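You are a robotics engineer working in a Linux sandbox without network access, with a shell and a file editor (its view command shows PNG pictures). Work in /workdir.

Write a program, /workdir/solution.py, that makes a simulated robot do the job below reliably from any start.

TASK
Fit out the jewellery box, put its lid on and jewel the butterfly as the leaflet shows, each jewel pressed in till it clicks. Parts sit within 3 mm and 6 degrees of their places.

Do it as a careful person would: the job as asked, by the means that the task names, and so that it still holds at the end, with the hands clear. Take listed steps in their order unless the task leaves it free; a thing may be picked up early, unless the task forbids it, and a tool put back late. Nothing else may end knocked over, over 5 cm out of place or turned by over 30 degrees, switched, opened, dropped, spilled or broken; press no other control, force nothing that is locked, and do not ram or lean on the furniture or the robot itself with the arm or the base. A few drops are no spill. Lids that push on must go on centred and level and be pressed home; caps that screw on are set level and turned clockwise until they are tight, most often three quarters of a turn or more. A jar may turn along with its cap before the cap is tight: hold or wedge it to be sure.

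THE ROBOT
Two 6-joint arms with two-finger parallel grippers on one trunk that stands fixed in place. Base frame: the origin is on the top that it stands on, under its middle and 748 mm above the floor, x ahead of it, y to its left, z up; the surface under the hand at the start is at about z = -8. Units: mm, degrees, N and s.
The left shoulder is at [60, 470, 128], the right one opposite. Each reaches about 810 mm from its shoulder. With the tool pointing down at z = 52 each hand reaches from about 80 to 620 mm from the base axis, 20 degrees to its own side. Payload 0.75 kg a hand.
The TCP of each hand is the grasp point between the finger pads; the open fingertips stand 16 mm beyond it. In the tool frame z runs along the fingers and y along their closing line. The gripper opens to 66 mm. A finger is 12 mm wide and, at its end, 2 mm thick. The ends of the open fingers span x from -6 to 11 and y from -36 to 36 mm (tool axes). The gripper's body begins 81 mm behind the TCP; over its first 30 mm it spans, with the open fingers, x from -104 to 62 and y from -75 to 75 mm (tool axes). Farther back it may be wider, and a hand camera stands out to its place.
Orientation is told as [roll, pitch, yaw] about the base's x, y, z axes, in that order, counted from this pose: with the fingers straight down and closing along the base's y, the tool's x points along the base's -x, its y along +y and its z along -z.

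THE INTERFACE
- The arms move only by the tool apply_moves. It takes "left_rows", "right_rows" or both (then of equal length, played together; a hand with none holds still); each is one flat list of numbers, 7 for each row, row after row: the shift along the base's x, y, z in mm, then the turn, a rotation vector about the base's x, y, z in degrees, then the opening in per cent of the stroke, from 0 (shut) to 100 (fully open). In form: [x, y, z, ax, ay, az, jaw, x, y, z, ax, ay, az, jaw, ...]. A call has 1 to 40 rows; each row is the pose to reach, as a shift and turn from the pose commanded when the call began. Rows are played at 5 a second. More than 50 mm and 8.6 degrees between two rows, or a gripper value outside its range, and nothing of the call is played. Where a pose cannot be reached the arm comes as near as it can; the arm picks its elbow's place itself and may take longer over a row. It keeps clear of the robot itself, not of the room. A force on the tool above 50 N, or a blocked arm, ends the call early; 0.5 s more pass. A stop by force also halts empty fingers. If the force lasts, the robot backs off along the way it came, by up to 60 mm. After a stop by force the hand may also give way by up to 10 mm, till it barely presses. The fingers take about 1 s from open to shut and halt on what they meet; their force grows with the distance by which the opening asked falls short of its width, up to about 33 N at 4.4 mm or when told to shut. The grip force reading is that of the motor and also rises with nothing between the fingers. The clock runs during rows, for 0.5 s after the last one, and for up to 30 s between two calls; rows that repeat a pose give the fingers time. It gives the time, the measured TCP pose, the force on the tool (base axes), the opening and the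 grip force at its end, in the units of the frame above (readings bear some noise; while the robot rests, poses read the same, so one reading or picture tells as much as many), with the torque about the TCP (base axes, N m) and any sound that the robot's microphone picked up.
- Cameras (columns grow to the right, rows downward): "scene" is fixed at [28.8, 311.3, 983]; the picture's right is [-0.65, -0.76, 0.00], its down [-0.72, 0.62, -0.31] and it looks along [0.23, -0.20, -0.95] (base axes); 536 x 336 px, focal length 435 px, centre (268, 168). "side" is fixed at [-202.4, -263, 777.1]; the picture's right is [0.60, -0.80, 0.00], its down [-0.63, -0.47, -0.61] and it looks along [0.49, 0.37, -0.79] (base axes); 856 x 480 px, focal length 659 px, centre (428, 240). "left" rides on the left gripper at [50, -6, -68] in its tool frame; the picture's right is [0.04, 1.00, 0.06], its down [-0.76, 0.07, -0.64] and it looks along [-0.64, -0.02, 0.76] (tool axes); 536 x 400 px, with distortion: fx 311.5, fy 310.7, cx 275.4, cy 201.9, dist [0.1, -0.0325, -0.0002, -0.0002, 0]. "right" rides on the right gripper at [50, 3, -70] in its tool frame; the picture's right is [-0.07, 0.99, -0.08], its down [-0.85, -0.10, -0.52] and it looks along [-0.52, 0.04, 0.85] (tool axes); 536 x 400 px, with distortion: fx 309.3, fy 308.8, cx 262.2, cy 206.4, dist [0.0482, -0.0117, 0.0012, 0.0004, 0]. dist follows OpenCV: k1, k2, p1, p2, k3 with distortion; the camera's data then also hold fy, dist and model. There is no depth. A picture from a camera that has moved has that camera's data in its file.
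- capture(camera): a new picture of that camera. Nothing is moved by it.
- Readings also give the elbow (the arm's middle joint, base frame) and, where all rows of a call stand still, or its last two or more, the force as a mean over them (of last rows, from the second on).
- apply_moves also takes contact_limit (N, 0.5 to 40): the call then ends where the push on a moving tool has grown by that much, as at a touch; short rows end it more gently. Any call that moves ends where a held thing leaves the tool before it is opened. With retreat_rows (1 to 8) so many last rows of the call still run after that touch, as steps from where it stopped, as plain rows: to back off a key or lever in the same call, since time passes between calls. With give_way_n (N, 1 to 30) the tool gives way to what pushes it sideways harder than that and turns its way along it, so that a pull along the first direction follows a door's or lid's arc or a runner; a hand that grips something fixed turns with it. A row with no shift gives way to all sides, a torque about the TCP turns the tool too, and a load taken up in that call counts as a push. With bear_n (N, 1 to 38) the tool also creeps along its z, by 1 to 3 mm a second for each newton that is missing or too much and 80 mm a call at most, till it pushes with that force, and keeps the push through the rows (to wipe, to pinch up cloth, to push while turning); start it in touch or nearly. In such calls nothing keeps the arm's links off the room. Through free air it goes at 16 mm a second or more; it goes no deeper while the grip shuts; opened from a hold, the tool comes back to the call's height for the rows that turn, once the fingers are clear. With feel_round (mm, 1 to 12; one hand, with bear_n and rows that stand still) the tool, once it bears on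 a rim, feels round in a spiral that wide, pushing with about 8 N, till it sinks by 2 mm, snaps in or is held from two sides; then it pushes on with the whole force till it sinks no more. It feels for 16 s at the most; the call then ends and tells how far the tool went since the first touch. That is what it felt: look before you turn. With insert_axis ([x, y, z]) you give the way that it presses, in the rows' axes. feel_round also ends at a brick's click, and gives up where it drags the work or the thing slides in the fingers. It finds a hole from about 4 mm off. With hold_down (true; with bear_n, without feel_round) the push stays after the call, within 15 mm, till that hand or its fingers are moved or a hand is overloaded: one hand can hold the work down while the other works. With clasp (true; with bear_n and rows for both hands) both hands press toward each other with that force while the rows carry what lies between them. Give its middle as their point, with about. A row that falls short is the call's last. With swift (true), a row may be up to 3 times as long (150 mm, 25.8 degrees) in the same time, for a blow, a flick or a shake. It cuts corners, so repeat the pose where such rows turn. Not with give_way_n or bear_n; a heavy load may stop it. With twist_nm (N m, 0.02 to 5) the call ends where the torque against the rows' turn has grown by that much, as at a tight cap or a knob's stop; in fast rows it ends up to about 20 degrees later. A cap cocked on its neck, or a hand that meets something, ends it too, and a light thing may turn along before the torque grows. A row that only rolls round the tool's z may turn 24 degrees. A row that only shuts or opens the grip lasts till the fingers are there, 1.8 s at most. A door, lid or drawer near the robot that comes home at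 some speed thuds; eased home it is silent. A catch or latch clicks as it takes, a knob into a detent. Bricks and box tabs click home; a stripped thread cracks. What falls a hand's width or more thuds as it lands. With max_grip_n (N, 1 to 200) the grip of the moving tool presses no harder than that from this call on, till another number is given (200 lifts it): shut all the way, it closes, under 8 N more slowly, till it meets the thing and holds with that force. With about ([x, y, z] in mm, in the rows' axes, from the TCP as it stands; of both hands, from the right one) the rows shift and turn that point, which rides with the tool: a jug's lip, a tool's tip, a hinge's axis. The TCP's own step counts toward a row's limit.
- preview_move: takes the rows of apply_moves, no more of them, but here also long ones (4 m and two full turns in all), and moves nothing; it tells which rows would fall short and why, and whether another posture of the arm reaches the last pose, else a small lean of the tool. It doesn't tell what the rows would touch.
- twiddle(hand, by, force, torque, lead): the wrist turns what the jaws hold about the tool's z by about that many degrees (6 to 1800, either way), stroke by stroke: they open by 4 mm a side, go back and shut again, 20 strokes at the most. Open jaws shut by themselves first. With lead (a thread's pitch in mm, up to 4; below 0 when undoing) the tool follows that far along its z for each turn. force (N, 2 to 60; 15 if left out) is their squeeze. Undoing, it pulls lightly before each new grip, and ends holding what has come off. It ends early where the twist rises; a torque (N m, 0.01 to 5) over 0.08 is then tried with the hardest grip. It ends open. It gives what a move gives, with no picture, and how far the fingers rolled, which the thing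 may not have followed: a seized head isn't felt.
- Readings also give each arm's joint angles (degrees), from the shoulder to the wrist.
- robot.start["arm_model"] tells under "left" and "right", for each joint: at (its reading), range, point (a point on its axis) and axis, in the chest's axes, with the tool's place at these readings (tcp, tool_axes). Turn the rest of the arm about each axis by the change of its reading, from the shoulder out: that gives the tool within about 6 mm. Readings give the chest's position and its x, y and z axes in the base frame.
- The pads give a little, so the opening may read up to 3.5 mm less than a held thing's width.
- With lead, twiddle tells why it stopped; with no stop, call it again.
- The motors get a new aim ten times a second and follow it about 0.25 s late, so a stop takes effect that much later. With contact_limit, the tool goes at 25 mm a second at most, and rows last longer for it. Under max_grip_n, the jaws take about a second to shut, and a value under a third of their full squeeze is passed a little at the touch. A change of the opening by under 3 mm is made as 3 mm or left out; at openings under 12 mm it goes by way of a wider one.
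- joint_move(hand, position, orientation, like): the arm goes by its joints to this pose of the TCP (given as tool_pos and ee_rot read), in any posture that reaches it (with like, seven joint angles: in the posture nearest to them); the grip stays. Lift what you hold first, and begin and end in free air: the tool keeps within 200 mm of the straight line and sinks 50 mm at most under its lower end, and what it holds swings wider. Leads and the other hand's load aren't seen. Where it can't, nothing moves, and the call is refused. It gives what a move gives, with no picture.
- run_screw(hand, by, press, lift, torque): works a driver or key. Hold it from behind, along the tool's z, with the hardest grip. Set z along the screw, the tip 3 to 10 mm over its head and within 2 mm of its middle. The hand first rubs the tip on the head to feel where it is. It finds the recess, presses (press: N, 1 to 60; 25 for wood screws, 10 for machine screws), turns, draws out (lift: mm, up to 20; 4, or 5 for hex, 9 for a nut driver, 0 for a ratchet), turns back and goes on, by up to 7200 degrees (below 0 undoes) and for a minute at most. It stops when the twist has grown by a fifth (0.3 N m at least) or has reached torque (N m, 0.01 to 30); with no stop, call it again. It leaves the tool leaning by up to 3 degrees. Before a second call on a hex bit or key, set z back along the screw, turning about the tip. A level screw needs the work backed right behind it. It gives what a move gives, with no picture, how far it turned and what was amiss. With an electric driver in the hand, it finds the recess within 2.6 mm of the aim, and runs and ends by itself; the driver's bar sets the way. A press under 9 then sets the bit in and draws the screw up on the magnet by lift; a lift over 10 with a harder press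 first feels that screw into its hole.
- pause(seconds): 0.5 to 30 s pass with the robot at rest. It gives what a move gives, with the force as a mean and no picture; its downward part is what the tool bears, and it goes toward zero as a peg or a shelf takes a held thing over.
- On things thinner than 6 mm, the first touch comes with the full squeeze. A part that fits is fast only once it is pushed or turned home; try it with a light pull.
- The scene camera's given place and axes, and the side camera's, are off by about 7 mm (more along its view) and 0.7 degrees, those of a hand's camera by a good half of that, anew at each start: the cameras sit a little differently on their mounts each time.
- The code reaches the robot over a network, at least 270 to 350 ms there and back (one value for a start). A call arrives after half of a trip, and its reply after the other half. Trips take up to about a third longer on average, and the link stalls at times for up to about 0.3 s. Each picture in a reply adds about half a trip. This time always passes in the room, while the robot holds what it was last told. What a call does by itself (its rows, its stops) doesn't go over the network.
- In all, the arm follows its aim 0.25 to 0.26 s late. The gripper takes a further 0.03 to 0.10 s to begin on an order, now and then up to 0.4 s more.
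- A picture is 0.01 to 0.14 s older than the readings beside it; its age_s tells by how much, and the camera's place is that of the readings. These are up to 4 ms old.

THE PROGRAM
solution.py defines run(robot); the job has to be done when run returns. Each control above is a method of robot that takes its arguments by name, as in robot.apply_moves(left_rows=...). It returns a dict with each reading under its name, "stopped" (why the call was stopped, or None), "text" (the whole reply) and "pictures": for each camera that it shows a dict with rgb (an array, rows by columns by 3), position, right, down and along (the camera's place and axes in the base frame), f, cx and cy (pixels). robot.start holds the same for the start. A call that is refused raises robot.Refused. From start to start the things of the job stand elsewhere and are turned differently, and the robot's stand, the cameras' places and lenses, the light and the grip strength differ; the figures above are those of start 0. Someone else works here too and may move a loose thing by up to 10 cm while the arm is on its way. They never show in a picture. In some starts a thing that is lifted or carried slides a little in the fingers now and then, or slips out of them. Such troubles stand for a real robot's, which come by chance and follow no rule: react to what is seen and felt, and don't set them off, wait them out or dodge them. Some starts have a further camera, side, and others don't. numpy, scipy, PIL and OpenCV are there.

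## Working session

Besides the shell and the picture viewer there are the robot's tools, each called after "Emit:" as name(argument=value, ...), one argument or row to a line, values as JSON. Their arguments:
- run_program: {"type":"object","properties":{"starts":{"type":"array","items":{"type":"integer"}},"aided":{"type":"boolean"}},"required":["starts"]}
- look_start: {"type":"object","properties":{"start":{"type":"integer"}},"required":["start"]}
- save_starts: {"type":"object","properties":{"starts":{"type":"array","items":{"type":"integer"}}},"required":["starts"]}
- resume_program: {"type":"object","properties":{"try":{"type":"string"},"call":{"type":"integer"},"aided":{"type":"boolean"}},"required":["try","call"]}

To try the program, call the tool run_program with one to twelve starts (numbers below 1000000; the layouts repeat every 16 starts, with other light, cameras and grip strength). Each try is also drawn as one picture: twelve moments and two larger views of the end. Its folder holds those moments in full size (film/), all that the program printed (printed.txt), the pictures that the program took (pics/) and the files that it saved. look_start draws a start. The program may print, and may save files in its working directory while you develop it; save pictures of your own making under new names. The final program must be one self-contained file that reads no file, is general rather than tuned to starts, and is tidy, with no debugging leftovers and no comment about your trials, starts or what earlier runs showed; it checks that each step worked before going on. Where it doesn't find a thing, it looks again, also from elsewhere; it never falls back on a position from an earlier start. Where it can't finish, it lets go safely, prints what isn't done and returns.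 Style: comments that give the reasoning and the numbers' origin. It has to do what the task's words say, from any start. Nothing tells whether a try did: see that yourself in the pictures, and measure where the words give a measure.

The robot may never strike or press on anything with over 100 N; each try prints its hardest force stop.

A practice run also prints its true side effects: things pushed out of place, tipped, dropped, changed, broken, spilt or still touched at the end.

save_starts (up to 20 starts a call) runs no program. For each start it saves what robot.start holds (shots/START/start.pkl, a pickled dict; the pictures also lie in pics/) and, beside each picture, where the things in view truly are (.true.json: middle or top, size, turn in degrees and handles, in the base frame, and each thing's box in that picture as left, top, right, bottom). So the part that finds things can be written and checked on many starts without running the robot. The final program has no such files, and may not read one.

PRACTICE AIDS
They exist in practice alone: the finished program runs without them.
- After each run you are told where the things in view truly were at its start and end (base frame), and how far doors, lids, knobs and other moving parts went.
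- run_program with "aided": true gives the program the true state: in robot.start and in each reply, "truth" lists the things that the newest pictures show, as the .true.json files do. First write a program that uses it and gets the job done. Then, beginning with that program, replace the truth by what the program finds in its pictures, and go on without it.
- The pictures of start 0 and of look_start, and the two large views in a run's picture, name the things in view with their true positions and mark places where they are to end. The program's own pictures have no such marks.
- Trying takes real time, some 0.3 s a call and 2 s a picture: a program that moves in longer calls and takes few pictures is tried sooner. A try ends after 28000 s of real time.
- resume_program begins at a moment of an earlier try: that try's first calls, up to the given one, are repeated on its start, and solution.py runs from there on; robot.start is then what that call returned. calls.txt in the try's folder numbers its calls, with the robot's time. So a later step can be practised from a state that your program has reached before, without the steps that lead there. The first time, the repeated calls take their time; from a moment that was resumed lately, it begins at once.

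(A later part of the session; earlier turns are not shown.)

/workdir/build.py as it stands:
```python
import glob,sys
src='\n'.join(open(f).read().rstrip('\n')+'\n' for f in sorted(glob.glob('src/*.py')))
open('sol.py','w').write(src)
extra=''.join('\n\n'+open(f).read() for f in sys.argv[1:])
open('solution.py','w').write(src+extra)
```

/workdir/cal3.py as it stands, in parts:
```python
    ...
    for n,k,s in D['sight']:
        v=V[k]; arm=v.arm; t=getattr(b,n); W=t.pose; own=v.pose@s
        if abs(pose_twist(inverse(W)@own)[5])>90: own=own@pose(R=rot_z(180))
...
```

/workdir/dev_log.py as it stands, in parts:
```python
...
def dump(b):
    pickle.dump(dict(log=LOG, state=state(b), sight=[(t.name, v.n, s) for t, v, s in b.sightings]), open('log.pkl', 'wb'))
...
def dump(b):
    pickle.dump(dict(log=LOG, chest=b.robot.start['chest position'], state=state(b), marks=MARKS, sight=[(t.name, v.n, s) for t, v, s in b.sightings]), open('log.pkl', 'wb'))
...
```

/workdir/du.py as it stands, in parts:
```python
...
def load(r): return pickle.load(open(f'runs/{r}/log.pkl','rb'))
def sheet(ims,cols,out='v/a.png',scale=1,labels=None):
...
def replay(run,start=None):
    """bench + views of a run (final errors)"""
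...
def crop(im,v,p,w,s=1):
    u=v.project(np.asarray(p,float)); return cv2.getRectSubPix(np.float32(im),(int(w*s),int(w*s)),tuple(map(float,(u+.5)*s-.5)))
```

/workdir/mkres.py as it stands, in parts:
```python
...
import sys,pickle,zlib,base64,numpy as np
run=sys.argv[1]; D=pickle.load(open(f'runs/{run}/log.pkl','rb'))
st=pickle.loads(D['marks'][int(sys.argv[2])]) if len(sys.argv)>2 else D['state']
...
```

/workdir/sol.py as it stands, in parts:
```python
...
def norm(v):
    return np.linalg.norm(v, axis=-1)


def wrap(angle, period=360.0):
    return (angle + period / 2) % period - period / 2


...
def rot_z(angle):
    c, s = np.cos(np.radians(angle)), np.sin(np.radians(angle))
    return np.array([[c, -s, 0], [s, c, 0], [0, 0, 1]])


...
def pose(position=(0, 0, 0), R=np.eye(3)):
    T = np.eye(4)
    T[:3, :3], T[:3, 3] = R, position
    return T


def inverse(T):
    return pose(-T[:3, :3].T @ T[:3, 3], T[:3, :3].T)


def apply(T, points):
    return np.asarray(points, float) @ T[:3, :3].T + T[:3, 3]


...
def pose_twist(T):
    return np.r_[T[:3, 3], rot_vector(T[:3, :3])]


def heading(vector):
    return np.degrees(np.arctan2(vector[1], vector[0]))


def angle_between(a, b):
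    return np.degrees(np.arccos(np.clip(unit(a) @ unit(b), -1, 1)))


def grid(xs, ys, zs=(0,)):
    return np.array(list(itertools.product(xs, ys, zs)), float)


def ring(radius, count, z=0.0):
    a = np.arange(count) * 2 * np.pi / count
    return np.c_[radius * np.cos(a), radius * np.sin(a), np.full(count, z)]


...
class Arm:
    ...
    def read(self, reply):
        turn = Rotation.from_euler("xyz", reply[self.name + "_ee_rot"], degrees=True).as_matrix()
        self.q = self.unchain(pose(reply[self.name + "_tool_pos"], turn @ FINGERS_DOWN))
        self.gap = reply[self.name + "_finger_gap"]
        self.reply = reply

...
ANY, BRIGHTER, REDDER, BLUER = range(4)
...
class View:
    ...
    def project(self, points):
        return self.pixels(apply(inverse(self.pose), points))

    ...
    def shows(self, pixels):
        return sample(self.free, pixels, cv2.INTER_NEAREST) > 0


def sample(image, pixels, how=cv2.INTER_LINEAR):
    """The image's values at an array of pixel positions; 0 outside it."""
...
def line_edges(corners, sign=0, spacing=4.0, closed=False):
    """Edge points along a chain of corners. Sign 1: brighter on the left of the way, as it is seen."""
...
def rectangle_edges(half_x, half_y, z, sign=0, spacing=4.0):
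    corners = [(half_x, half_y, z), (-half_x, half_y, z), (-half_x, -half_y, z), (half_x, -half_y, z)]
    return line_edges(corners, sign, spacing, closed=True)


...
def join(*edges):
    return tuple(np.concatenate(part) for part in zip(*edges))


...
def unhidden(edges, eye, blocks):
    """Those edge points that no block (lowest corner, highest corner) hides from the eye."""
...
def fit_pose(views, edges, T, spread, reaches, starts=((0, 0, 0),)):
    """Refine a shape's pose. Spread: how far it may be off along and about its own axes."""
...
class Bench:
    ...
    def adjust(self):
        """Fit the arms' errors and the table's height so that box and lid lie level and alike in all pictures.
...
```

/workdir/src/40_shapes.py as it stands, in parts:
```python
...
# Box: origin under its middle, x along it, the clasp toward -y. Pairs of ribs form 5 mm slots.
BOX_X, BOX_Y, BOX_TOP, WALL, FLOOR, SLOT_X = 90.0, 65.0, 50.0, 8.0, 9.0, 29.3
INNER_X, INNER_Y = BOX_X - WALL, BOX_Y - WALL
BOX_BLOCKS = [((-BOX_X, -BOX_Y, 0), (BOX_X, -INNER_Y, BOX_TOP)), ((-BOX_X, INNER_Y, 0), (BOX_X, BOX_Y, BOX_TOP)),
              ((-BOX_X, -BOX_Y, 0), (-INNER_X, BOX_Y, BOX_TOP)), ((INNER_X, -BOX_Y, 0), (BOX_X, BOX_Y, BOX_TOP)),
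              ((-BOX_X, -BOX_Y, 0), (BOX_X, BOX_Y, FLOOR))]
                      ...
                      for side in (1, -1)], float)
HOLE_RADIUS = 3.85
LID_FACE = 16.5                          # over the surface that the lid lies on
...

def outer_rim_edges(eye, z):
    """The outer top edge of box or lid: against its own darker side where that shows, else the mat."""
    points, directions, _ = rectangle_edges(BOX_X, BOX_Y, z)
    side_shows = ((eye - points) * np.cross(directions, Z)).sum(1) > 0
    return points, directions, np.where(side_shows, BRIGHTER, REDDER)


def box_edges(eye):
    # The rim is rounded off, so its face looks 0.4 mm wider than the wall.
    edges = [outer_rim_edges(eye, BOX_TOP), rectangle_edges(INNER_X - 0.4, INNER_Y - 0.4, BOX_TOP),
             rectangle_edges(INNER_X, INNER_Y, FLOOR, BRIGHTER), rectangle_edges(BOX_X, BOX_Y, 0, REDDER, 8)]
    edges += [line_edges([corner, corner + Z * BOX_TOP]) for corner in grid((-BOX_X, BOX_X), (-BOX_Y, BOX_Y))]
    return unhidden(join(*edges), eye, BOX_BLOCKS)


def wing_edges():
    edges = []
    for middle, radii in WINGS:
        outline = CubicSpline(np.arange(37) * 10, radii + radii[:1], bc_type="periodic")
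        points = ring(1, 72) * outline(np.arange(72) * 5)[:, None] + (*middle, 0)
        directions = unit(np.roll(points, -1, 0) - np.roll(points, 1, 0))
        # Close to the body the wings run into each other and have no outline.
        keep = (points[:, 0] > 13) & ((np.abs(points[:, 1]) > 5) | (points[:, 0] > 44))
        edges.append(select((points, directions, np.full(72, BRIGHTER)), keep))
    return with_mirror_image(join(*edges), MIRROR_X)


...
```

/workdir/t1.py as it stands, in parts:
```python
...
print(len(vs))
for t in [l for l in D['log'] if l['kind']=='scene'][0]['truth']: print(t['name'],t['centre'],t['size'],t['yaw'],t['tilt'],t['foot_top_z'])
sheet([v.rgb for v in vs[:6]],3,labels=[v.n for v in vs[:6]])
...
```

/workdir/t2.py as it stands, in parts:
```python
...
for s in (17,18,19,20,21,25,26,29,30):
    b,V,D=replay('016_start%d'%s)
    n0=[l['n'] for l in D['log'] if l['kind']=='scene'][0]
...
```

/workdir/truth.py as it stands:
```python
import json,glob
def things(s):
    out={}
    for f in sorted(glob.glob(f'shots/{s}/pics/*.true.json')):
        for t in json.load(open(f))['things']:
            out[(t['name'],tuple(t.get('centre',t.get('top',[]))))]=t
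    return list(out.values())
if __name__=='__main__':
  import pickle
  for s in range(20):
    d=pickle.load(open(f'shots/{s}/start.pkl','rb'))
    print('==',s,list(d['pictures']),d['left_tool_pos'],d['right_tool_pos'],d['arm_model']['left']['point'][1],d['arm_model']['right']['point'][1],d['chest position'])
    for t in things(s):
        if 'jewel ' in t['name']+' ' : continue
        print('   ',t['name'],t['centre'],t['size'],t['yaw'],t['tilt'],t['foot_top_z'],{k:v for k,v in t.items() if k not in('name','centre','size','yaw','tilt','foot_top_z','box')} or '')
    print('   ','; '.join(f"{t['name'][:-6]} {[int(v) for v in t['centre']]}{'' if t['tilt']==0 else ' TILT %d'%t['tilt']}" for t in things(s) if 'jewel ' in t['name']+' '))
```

View /workdir/v/a.png

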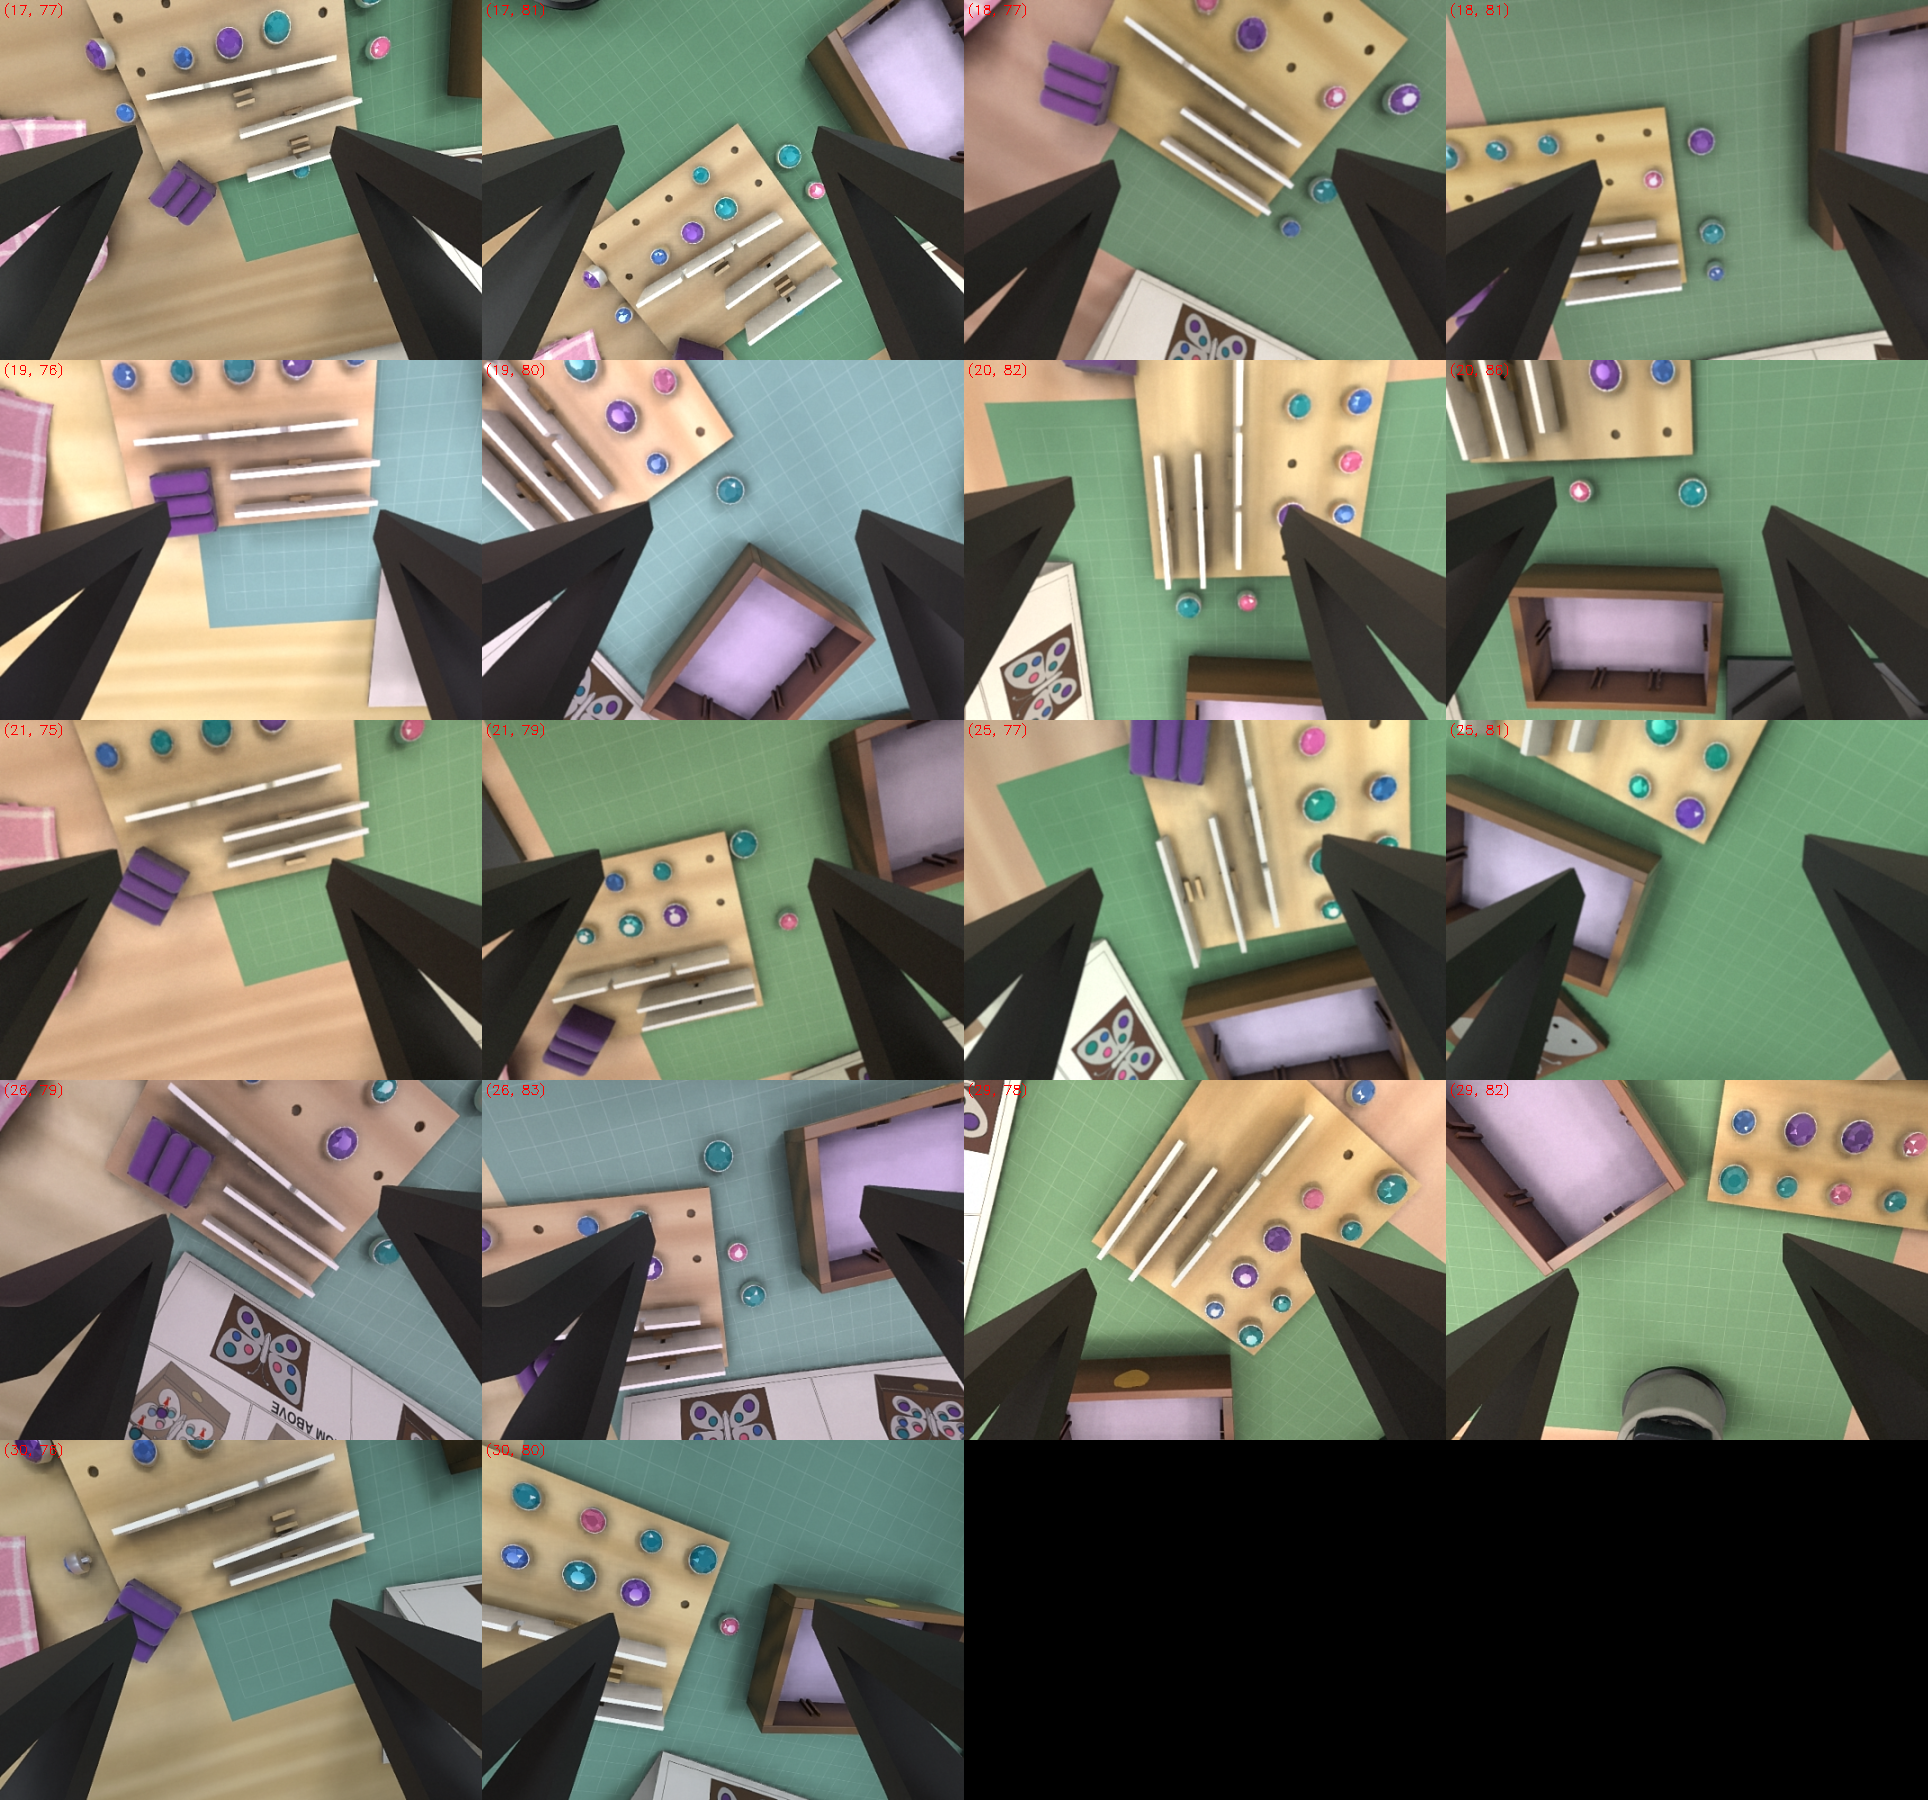

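```bash
cd /workdir && export OMP_NUM_THREADS=1 && cat >> du.py <<'E'
def world(b,D,V=None):
    """truth frame -> my frame, from box and lid; and the truth list"""
    from sol import heading,wrap,pose,rot_z
    tr=[l for l in D['log'] if l['kind']=='scene'][0]; g=lambda s:[t for t in tr['truth'] if s in t['name']]
    box=g('box')[0]; a=[wrap(heading(b.box.pose[:3,0])-box['yaw'],180)]
    if g('lid'):
        lid=g('lid')[0]; a+=[wrap(heading(b.lid.pose[:3,0])-lid['yaw'])]+[heading(b.lid.pose[:3,3]-b.box.pose[:3,3])-heading(np.subtract(lid['centre'],box['centre']))]*2
    a=np.mean(a); return pose(b.box.pose[:3,3]-rot_z(a)@(*box['centre'][:2],box['foot_top_z'][0]),rot_z(a)),tr['truth'],tr['n']
S16=(17,18,19,20,21,22,25,26,29,30)
E
cat > t3.py <<'E'
from du import *; from sol import *; import sys
ims=[];L=[]
for s in S16:
    b,V,D=replay('016_start%d'%s); W,tr,n0=world(b,D)
    for t in tr:
        if t['name'].endswith('jewel') and t['tilt']>3:
            p=apply(W,t['centre']); print(s,t['name'],t['centre'],t['tilt'],np.subtract(t['foot_top_z'],tr[0]['foot_top_z'][0]))
            for v in V.values():
                if v.n>n0+12 and norm(v.project(p)-(268,135))<45: ims.append(crop(v.rgb,v,p,100)); L.append((s,v.n,t['tilt']))
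sheet(ims,6,scale=3,labels=L)
E
python3 t3.py
```

```text
17 small pink jewel [163.0, -141.0, 7.0] 93 [-4. 21.]
17 large purple jewel [247.0, -192.0, 8.0] 38 [-8. 29.]
18 small blue jewel [277.0, -240.0, 7.0] 93 [-5. 22.]
22 small blue jewel [262.0, -189.0, 3.0] 93 [-3. 19.]
22 large purple jewel [203.0, -226.0, 5.0] 180 [ 0. 20.]
25 small pink jewel [187.0, -115.0, 3.0] 180 [ 0. 20.]
26 small pink jewel [282.0, -194.0, 8.0] 44 [-7. 25.]
30 small blue jewel [287.0, -147.0, 5.0] 93 [-4. 21.]
30 large purple jewel [204.0, -129.0, 7.0] 33 [-8. 27.]
```

View /workdir/v/a.png

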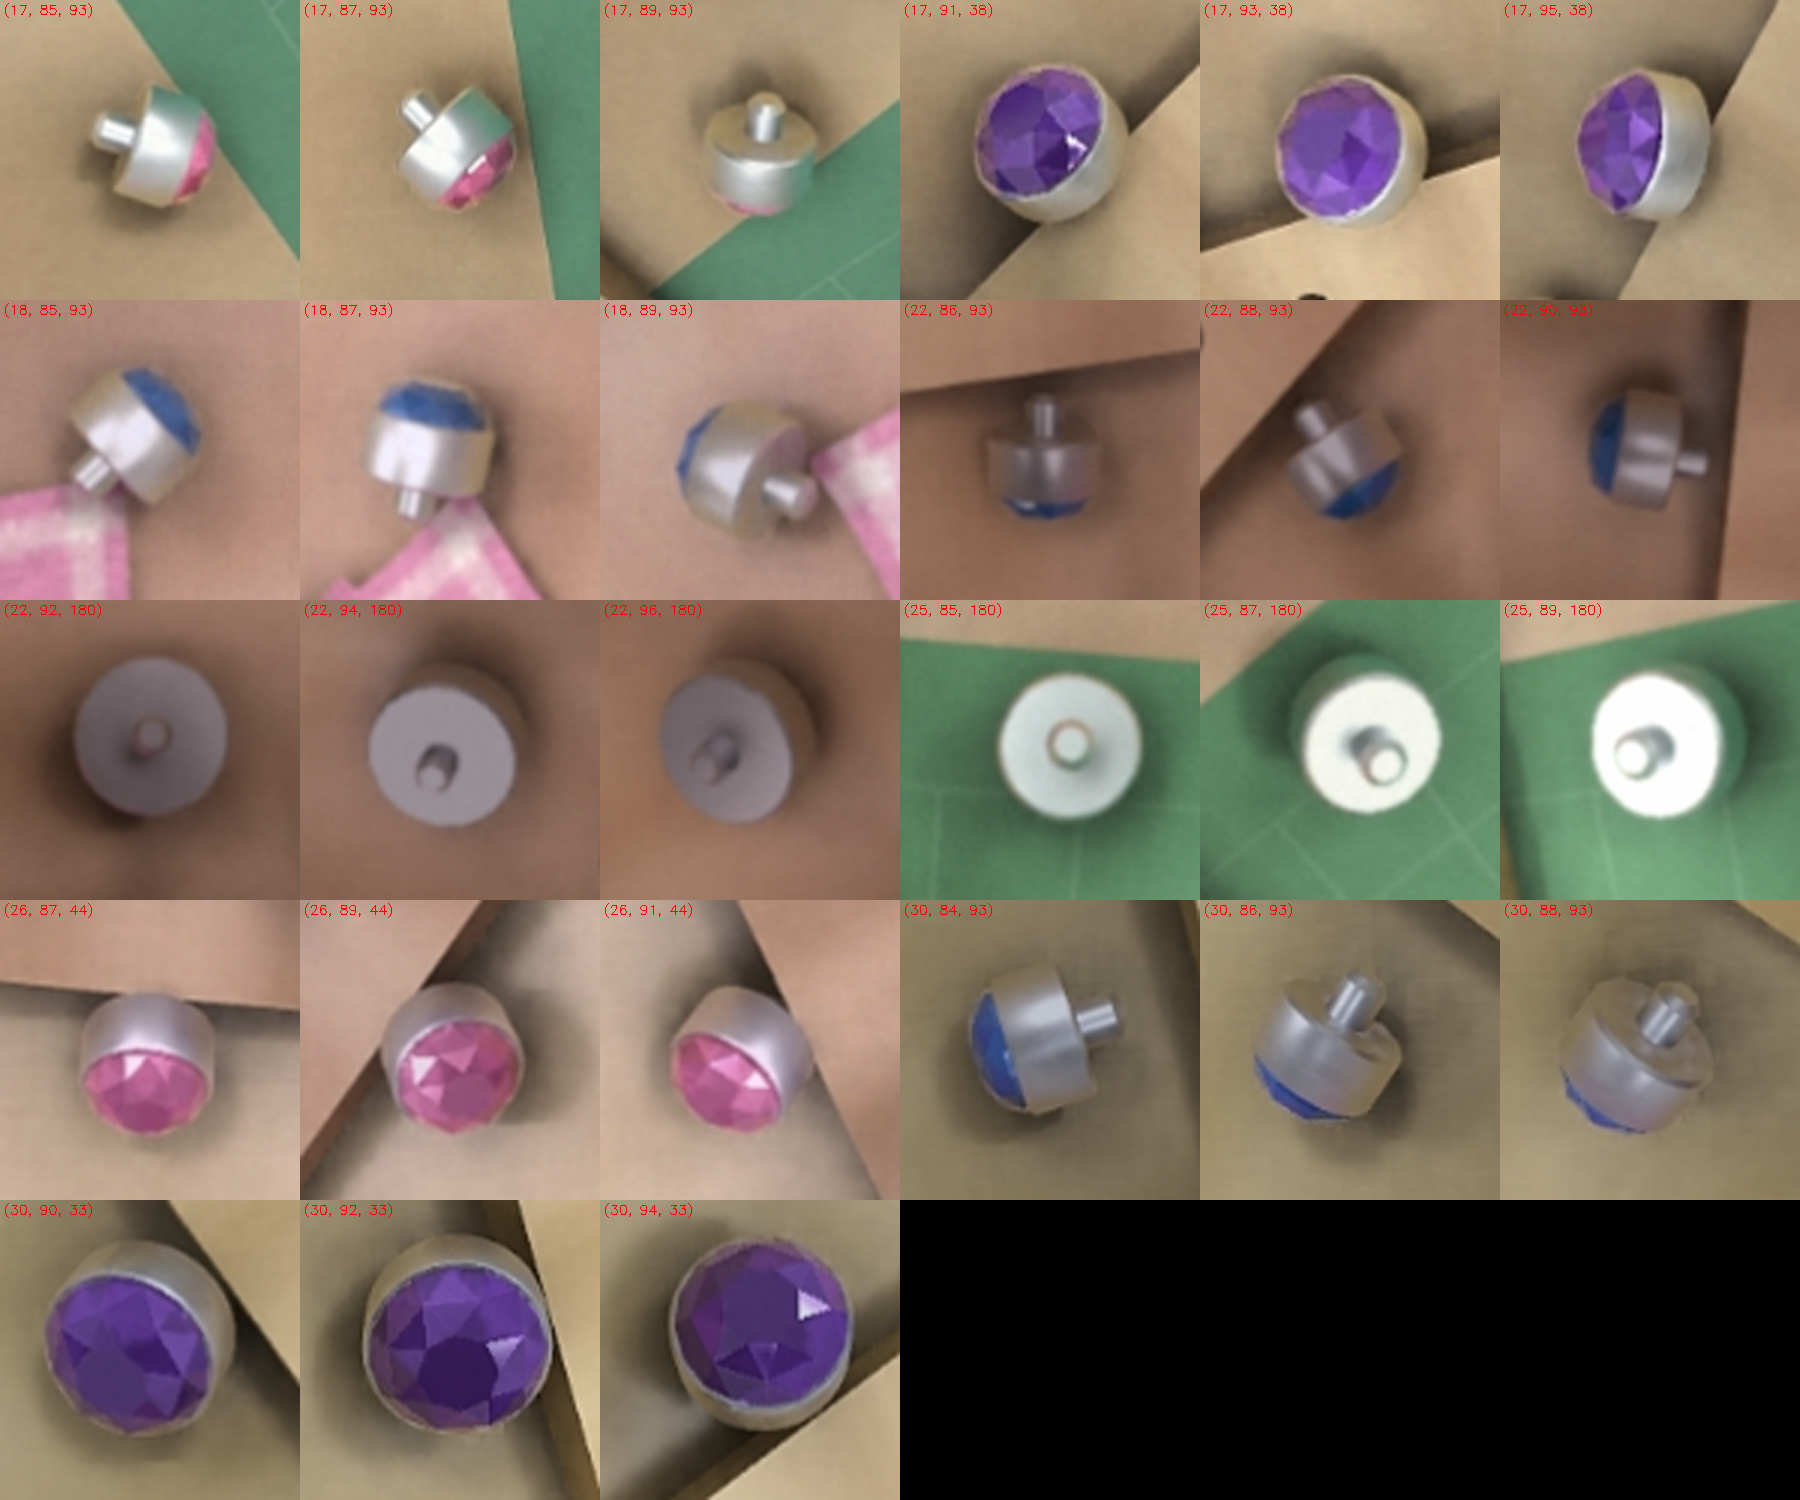

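```bash
cd /workdir && export OMP_NUM_THREADS=1 && cat > t4.py <<'E'
from truth import *; import collections,pickle,numpy as np
S=collections.defaultdict(set)
for s in range(20):
    d=pickle.load(open(f'shots/{s}/start.pkl','rb')); sh=[np.add(d['arm_model'][h]['point'][1],d['chest position'])[:2] for h in ('left','right')]
    T=things(s); r=lambda t:tuple(int(np.linalg.norm(t['centre'][:2]-q)) for q in sh)
    for t in T: S[t['name']].add(tuple(t['size']))
    g=lambda n:[r(t) for t in T if t['name'].endswith(n)]
    if s<16: print(s,sh[0].round(),'box',g('box'),'lid',g('lid'),'div',g('divider'),'pad',g('pad'),'J L',sorted(a for a,_ in g('jewel'))[-6:],'R',max(a for _,a in g('jewel')))
print(dict(S))
E
python3 t4.py
sed -i 's/        v=V\[k\]; arm=v.arm; t=getattr(b,n); W=t.pose; own=v.pose@s/        v=V[k]; arm=v.arm; t=getattr(b,n); W=t.pose; own=v.pose@s\n        if norm((own-W)[:3,3])>4: print("skip",k); continue/' cal3.py; python3 cal3.py
```

```text
0 [ 60. 470.] box [(399, 709)] lid [(227, 896)] div [(615, 484), (587, 536), (601, 556)] pad [(693, 473)] J L [590, 600, 631, 641, 675, 681] R 560
1 [ 60. 470.] box [(388, 691)] lid [(276, 896)] div [(608, 456), (596, 515), (625, 534)] pad [(729, 439)] J L [595, 609, 633, 634, 691, 709] R 575
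2 [ 60. 470.] box [(306, 695)] lid [(218, 924)] div [(602, 448), (575, 500), (589, 517)] pad [(711, 418)] J L [578, 588, 619, 628, 660, 707] R 596
3 [ 60. 470.] box [(504, 542)] lid [(268, 735)] div [(772, 339), (740, 387), (749, 411)] pad [(836, 357)] J L [754, 762, 796, 802, 838, 844] R 380
4 [ 60. 470.] box [(260, 815)] lid [(215, 1091)] div [(490, 576), (471, 627), (488, 641)] pad [(621, 548)] J L [431, 452, 492, 507, 531, 546] R 715
5 [ 60. 470.] box [(493, 499)] lid [(258, 755)] div [(804, 290), (777, 340), (787, 354)] pad [(903, 295)] J L [775, 788, 816, 827, 857, 868] R 391
6 [ 60. 470.] box [(391, 684)] lid [(227, 949)] div [(600, 466), (578, 517), (595, 532)] pad [(727, 405)] J L [542, 580, 604, 619, 684, 699] R 621
7 [ 60. 470.] box [(342, 732)] lid [(205, 928)] div [(598, 436), (567, 488), (578, 505)] pad [(714, 410)] J L [580, 587, 622, 628, 663, 670] R 580
8 [ 60. 470.] box [(407, 649)] lid [(221, 935)] div [(632, 452), (619, 500), (628, 523)] pad [(718, 455)] J L [609, 619, 651, 660, 692, 700] R 506
9 [ 60. 470.] box [(435, 677)] lid [(308, 870)] div [(594, 492), (576, 544), (597, 571)] pad [(675, 464)] J L [554, 572, 601, 610, 632, 721] R 549
10 [ 60. 470.] box [(324, 671)] lid [(229, 920)] div [(602, 450), (578, 502), (594, 517)] pad [(669, 426)] J L [545, 570, 623, 651, 663, 699] R 570
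11 [ 60. 470.] box [(400, 724)] lid [(219, 935)] div [(591, 492), (572, 543), (590, 559)] pad [(671, 463)] J L [552, 569, 591, 606, 629, 645] R 627
12 [ 60. 470.] box [(507, 518)] lid [(276, 757)] div [(760, 354), (731, 405), (756, 431)] pad [(838, 358)] J L [666, 746, 777, 787, 818, 856] R 488
13 [ 60. 470.] box [(388, 641)] lid [(225, 938)] div [(624, 475), (599, 527), (614, 546)] pad [(767, 455)] J L [593, 606, 633, 646, 674, 727] R 519
14 [ 60. 470.] box [(315, 740)] lid [(261, 1040)] div [(542, 503), (537, 551), (542, 565)] pad [(657, 452)] J L [503, 521, 542, 558, 611, 645] R 614
15 [ 60. 470.] box [(389, 682)] lid [(208, 954)] div [(608, 443), (590, 499), (607, 514)] pad [(722, 422)] J L [579, 594, 619, 633, 659, 673] R 547
{'walnut jewellery box': {(180.0, 130.0, 50.0)}, 'butterfly lid': {(180.0, 130.0, 37.0)}, 'long divider': {(161.0, 4.0, 28.0)}, 'short divider': {(111.0, 4.0, 28.0)}, 'purple ring pad': {(45.0, 50.0, 31.0)}, 'large teal jewel': {(24.0, 24.0, 21.0)}, 'small pink jewel': {(18.0, 18.0, 20.0)}, 'small blue jewel': {(18.0, 18.0, 20.0)}, 'large purple jewel': {(24.0, 24.0, 21.0)}, 'small teal jewel': {(18.0, 18.0, 20.0)}}
skip 61
17 [-0.5   0.   -0.45 -0.11 -0.23 -0.69 -1.66 -0.45  0.04  0.02 -0.29 -1.36]
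18 [-0.38 -0.19 -0.37 -0.41 -0.28 -1.15 -2.08 -0.25 -0.16  0.06 -0.33 -0.04]
19 [-0.74 -0.19 -0.62 -0.27 -0.72 -0.79 -1.06  0.45 -0.07  0.18 -0.68 -0.63]
20 [-0.34  0.02 -0.48 -0.24 -0.43 -0.65 -1.15  0.25 -0.03  0.2  -0.54 -0.52]
skip 17
21 [-0.59 -0.28 -0.65 -0.24 -0.49 -1.13 -1.31  0.62 -0.16  0.   -0.21 -0.35]
22 [-0.72 -0.3  -0.76 -0.24 -0.58 -1.16 -0.8   1.15 -0.24 -0.05 -0.14 -0.3 ]
25 [-0.53  0.2  -0.56 -0.06 -0.04 -0.31 -2.31 -1.29  0.52 -0.01 -0.17 -3.99]
26 [-0.52 -0.25 -0.47 -0.37 -0.45 -0.21 -2.01 -1.7   0.11  0.03 -0.39 -3.35]
29 [-0.86 -0.59 -0.78 -0.51 -0.78 -1.28 -1.98 -0.19 -0.43 -0.01 -0.24 -1.19]
30 [-0.51 -0.02 -0.7  -0.12 -0.25 -0.71 -2.18 -0.74 -0.03  0.05 -0.31 -2.15]
{'otop+': -0.56, 'otop-': -0.15, 'itop+': -0.58, 'itop-': -0.24, 'obot+': -0.36, 'floor-': -0.75, 'top_z': -1.92, 'floor_z': -0.56, 'lidscale': -0.04, 'wing': 0.05, 'hole': -0.32, 'face': -1.75}
17 0.6 0.38 [-0.04 -0.03  1.19  0.23  0.3 ] [ 0.02 -0.21  1.16  0.06  0.35] table err [1.62 0.59]
18 0.79 0.53 [-0.42 -0.02  1.72 -0.37  0.13] [ 0.25 -0.01  1.55  0.11  0.16] table err [2.45 0.42]
19 0.66 0.42 [-0.04  0.19  1.41  0.15 -0.44] [ 0.24 -0.9   1.34  0.39  0.78] table err [0.86 0.72]
20 0.78 0.4 [-0.05 -0.11  0.75 -0.19  0.5 ] [ 0.99 -0.73  1.38  0.18  0.08] table err [1.82 0.11]
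21 0.64 0.38 [-0.44 -0.48  1.53 -0.74  0.25] [ 0.11 -0.2   0.96  0.14  0.33] table err [4.38 2.29]
22 0.65 0.41 [-0.13  0.18  1.61  0.09  0.12] [-0.07 -0.21  1.64  0.21 -1.05] table err [1.  0.2]
25 0.88 0.64 [0.71 0.13 1.36 0.1  0.65] [ 0.48 -0.4   1.18  0.01  0.16] table err [-1.89  0.62]
26 1.09 0.66 [0.46 0.18 0.77 0.28 0.36] [-0.71 -0.05  1.16  0.16  0.19] table err [-0.31  5.23]
29 0.62 0.43 [-0.23  0.66  1.38 -0.02  1.1 ] [-0.11 -0.21  0.96  0.06  1.53] table err [-0.96  4.09]
30 0.92 0.35 [ 0.09  0.    1.23 -0.18  0.25] [-0.22 -0.95  1.23  0.27  0.26] table err [0.76 3.35]
```

```bash
cd /workdir && export OMP_NUM_THREADS=1 && python3 - <<'E'
s=open('src/40_shapes.py').read()
a=s.index('def outer_rim_edges'); b=s.index('def wing_edges')
s=s[:a]+'''def box_edges(eye):
    # The box's edges are rounded off, so they show a little inside its true size. The rim is seen against the
    # box's own darker side where that shows, else against the mat.
    points, directions, _ = rectangle_edges(BOX_X - 0.15, BOX_Y - 0.15, BOX_TOP)
    outward = np.cross(directions, Z)
    side_shows = ((eye - points) * outward).sum(1) > 0
    edges = [(points - 0.4 * outward * side_shows[:, None], directions, np.where(side_shows, BRIGHTER, REDDER)),
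             rectangle_edges(INNER_X + 0.2, INNER_Y + 0.2, BOX_TOP),
             rectangle_edges(INNER_X + 0.2, INNER_Y + 0.2, FLOOR + 1.3, BRIGHTER),
             rectangle_edges(BOX_X - 0.4, BOX_Y - 0.4, 1.8, REDDER, 8)]
    edges += [line_edges([corner, corner + Z * BOX_TOP])
              for corner in grid((-1, 1), (-1, 1)) * (BOX_X - 0.4, BOX_Y - 0.4, 0)]
    return unhidden(join(*edges), eye, [(np.add(low, 0.6), np.add(high, -0.6)) for low, high in BOX_BLOCKS])


'''+s[b:]
s=s.replace('90.0, 65.0, 50.0, 8.0, 9.0, 29.3','90.0, 65.0, 50.0, 9.0, 9.0, 29.3').replace('HOLE_RADIUS = 3.85','HOLE_RADIUS = 3.55')
open('src/40_shapes.py','w').write(s)
E
python3 build.py && cat > recal.py <<'E'
from du import *; from sol import *; import sys
for s in S16[int(sys.argv[1])::2]:
    run='016_start%d'%s; b,V,D=replay(run)
    for n,k,seen in D['sight']:
        v=V[k]; t=getattr(b,n); f=fit_pose([v],t.edges,v.pose@seen,(15,15,15,4,4,4),(4,3,2,2)); b.sightings.append((t,v,inverse(v.pose)@f.pose))
    b.adjust(); tz=[t for l in D['log'] if l['kind']=='scene' for t in l['truth'] if 'box' in t['name']][0]['foot_top_z'][0]
    e=np.array([pose_twist(inverse(t.pose)@v.pose@seen)[:3] for t,v,seen in b.sightings])
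    print(s,'table',(b.table-tz-b.left.errors[8]).round(1),(b.table-tz-b.right.errors[8]).round(1),1.5*np.median(abs(e-np.median(e,0)),0),b.left.errors[[1,2,9,10,11]],b.right.errors[[1,2,9,10,11]],sum(v.arm is b.right for _,v,_ in b.sightings))
    for a in b.arms: D['state']['arms'][a.name]['errors']=a.errors
    D['state']['table']=b.table; D['state']['poses']=[t.pose for t in b.things]; pickle.dump(D,open(f'runs/{run}/log.pkl','wb'))
E
python3 recal.py 0 & python3 recal.py 1; wait
```

```text
17 table -0.3 -0.9 [0.22 0.22 0.25] [-0.03 -0.02  1.2   0.04  0.4 ] [ 0.   -0.28  0.67  0.01  0.9 ] 8
19 table -0.6 0.2 [0.22 0.21 0.29] [-0.15  0.24  1.31  0.04 -0.22] [ 0.1  -0.87  1.47  0.37  0.33] 10
21 table 2.9 -0.3 [0.26 0.25 0.29] [-0.37 -0.62  1.5  -0.23  0.2 ] [ 0.29 -0.3   1.19  0.13  0.17] 9
25 table -2.6 -0.7 [0.26 0.18 0.31] [ 0.66  0.09  1.    0.43 -0.06] [ 0.36 -0.26  1.24  0.19  0.12] 8
29 table -3.0 -0.2 [0.19 0.18 0.19] [-0.19  0.62  1.24 -0.07  1.53] [ 0.16 -0.24  1.25 -0.04  1.37] 8
18 table -0.2 -0.5 [0.12 0.29 0.56] [-0.29  0.05  1.23 -0.42  0.21] [ 0.18 -0.05  1.37  0.05 -0.2 ] 9
20 table 0.4 -0.9 [0.19 0.34 0.34] [-0.15 -0.05  1.29 -0.13  0.54] [ 0.78 -0.47  1.27  0.4  -0.11] 10
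22 table -1.7 -1.9 [0.22 0.42 0.24] [-0.06  0.16  1.36  0.32  0.74] [-0.09 -0.18  1.33 -0.06 -0.64] 9
26 table -1.6 1.2 [0.41 0.29 0.32] [0.35 0.18 0.89 0.15 0.44] [-0.42 -0.11  0.88  0.24 -0.29] 10
30 table -1.0 3.9 [0.24 0.3  0.29] [ 0.13 -0.07  1.09 -0.07  0.36] [-0.31 -1.05  0.89  0.19 -0.34] 10
```

```bash
cd /workdir && export OMP_NUM_THREADS=1 && cat > t5.py <<'E'
from du import *; from sol import *; import sys, collections
for s in S16:
    b,V,D=replay('016_start%d'%s); W,tr,n0=world(b,D)
    for arm in b.arms:
        C=collections.defaultdict(list)
        for v in V.values():
            if v.arm is not arm or v.gap<60: continue
            def put(k,P):
                u=v.project(P)
                if v.shows(u).all() and angle_between(v.pose[:3,3]-P[0],Z)<35 and norm(v.pose[:3,3]-P[0])<350: C[k].append(np.median(sample(v.rgb,u),0))
            for t in tr:
                p=apply(W,t['centre'])
                if t['name'].endswith('jewel') and t['tilt']<3: put(t['name'].split()[1],p+np.vstack([ring(r,12,7) for r in (2,4,6)]))
                if 'pad' in t['name']: put('pad',p+ring(10,30,14))
                if 'long' in t['name']: put('div',p+Z*14+np.outer(np.arange(-20,20),rot_z(t['yaw'])[:,0])); put('board',p+ring(5,20,-14)-X*66)
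            put('mat',apply(b.box.pose,ring(150,30))[apply(b.box.pose,ring(150,30))[:,0].argmin()]+ring(5,9))
        print(s,arm.name[0],' '.join('%s %5.2f %5.2f %3d|'%(k[:2],*np.log((np.median(C[k],0)[[0,2]]+10)/(np.median(C[k],0)[1]+10)),np.median(C[k],0).max()) if C[k] else ' '*19 for k in ('pink','purple','blue','teal','pad','div','board','mat')))
E
python3 t5.py
```

```text
17 l pi  0.71  0.36 158|                                         te -0.95  0.11 136|                                                             ma -0.37 -0.20 108|
17 r pi  0.61  0.30 234| pu  0.48  0.84 192| bl -0.41  0.49 194| te -0.91  0.06 166| pa  0.36  0.52 110| di -0.00 -0.02 254| bo  0.14 -0.21 214| ma -0.34 -0.20 155|
18 l pi  0.72  0.33 194|                     bl -0.23  0.31 136| te -0.84 -0.01 121|                                                             ma -0.16 -0.24 151|
18 r pi  0.34  0.16 212| pu  0.38  0.60 171| bl -0.25  0.35 161| te -0.65  0.05 137| pa  0.43  0.53 122| di  0.00  0.01 247| bo  0.16 -0.31 188| ma -0.21 -0.19 149|
19 l                                                                                                                                             ma -0.29 -0.03 193|
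19 r pi  0.47  0.26 208| pu  0.34  0.62 164| bl -0.20  0.42 188| te -0.59  0.08 163| pa  0.48  0.64 152| di  0.11 -0.01 228| bo  0.19 -0.16 253| ma -0.21  0.04 190|
20 l pi  0.66  0.25 229| pu  0.46  0.71 153| bl -0.39  0.42 172| te -0.98  0.03 155| pa  0.23  0.35 109| di  0.01 -0.04 254| bo  0.14 -0.27 217| ma -0.27 -0.24 152|
20 r pi  0.52  0.38 214| pu  0.40  0.83 203| bl -0.37  0.44 199| te -0.94  0.03 169| pa  0.27  0.56 109| di -0.01  0.02 250| bo  0.09 -0.17 211|                    
21 l                                                                                                                                                                
21 r pi  0.64  0.19 184| pu  0.40  0.60 126| bl -0.31  0.38 142| te -0.90 -0.01 127| pa  0.29  0.41  99| di  0.01 -0.02 254| bo  0.15 -0.25 212| ma -0.24 -0.30 153|
22 l pi  0.58  0.33 198|                                         te -0.86 -0.11 150|                                                             ma -0.26 -0.25 171|
22 r pi  0.68  0.36 138| pu  0.49  0.78 101| bl -0.33  0.39  90| te -0.86  0.00  86| pa  0.48  0.66  87| di  0.07 -0.00 173| bo  0.28 -0.19 147| ma -0.21 -0.18  98|
25 l                                                             te -1.20 -0.10 111|                                                             ma -0.36 -0.26 115|
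25 r pi  0.62  0.38 227| pu  0.35  0.81 190| bl -0.51  0.33 171| te -1.21 -0.13 165| pa  0.28  0.52 140| di -0.00 -0.05 236| bo  0.12 -0.27 224| ma -0.34 -0.28 161|
26 l pi  0.54  0.22 190|                                         te -1.07 -0.04 117|                                                             ma -0.28 -0.15 151|
26 r pi  0.54  0.34 196| pu  0.38  0.72 165| bl -0.30  0.40 163| te -0.70  0.08 130| pa  0.38  0.59 115| di  0.07  0.05 242| bo  0.19 -0.11 194| ma -0.16  0.01 158|
29 l                                         bl -0.32  0.32 118| te -0.89 -0.01 106|                                                             ma -0.24 -0.31 143|
29 r pi  0.53  0.16 200| pu  0.39  0.56 159| bl -0.26  0.33 153| te -0.73 -0.00 131| pa  0.33  0.47 125| di  0.02 -0.04 238| bo  0.18 -0.31 208| ma -0.21 -0.28 173|
30 l pi  0.56  0.28 182|                                         te -1.06  0.02 121|                                         bo  0.12 -0.32 197| ma -0.36 -0.17 143|
30 r pi  0.59  0.32 169| pu  0.35  0.70 198| bl -0.36  0.52 150| te -0.99  0.15 136| pa  0.24  0.55  92| di -0.03  0.01 236| bo  0.11 -0.22 183| ma -0.33 -0.06 138|
```

```bash
cd /workdir && export OMP_NUM_THREADS=1 && cat > t3.py <<'E'
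from du import *; from sol import *; import sys
ims=[];L=[]
for s in S16:
    b,V,D=replay('016_start%d'%s); W,tr,n0=world(b,D)
    for t in tr:
        if 'pad' in t['name']:
            p=apply(W,t['centre']); print(s,t['name'],t['centre'],t['yaw'],t['tilt'],np.subtract(t['foot_top_z'],tr[0]['foot_top_z'][0]))
            for v in V.values():
                if v.n>n0+12 and norm(v.project(p)-(268,135))<45: ims.append(crop(v.rgb,v,p,190)); L.append((s,v.n,t['tilt']))
sheet([255*(i/255)**.7 for i in ims],6,scale=1.5,labels=L)
E
python3 t3.py
```

```text
17 purple ring pad [389.0, -180.0, 25.0] -61.0 0 [11. 42.]
18 purple ring pad [358.0, -176.0, 25.0] -74.0 0 [11. 42.]
19 purple ring pad [377.0, -304.0, 21.0] 97.0 0 [11. 42.]
20 purple ring pad [408.0, -46.0, 15.0] -7.0 18 [ 0. 44.]
21 purple ring pad [344.0, -388.0, 18.0] 41.0 0 [11. 42.]
22 purple ring pad [357.0, -195.0, 18.0] -40.0 16 [-1. 47.]
25 purple ring pad [374.0, -128.0, 20.0] 63.0 0 [11. 42.]
26 purple ring pad [332.0, -142.0, 26.0] -178.0 0 [11. 42.]
29 purple ring pad [432.0, -202.0, 18.0] -46.0 19 [ 0. 44.]
30 purple ring pad [348.0, -121.0, 23.0] -148.0 0 [11. 42.]
```

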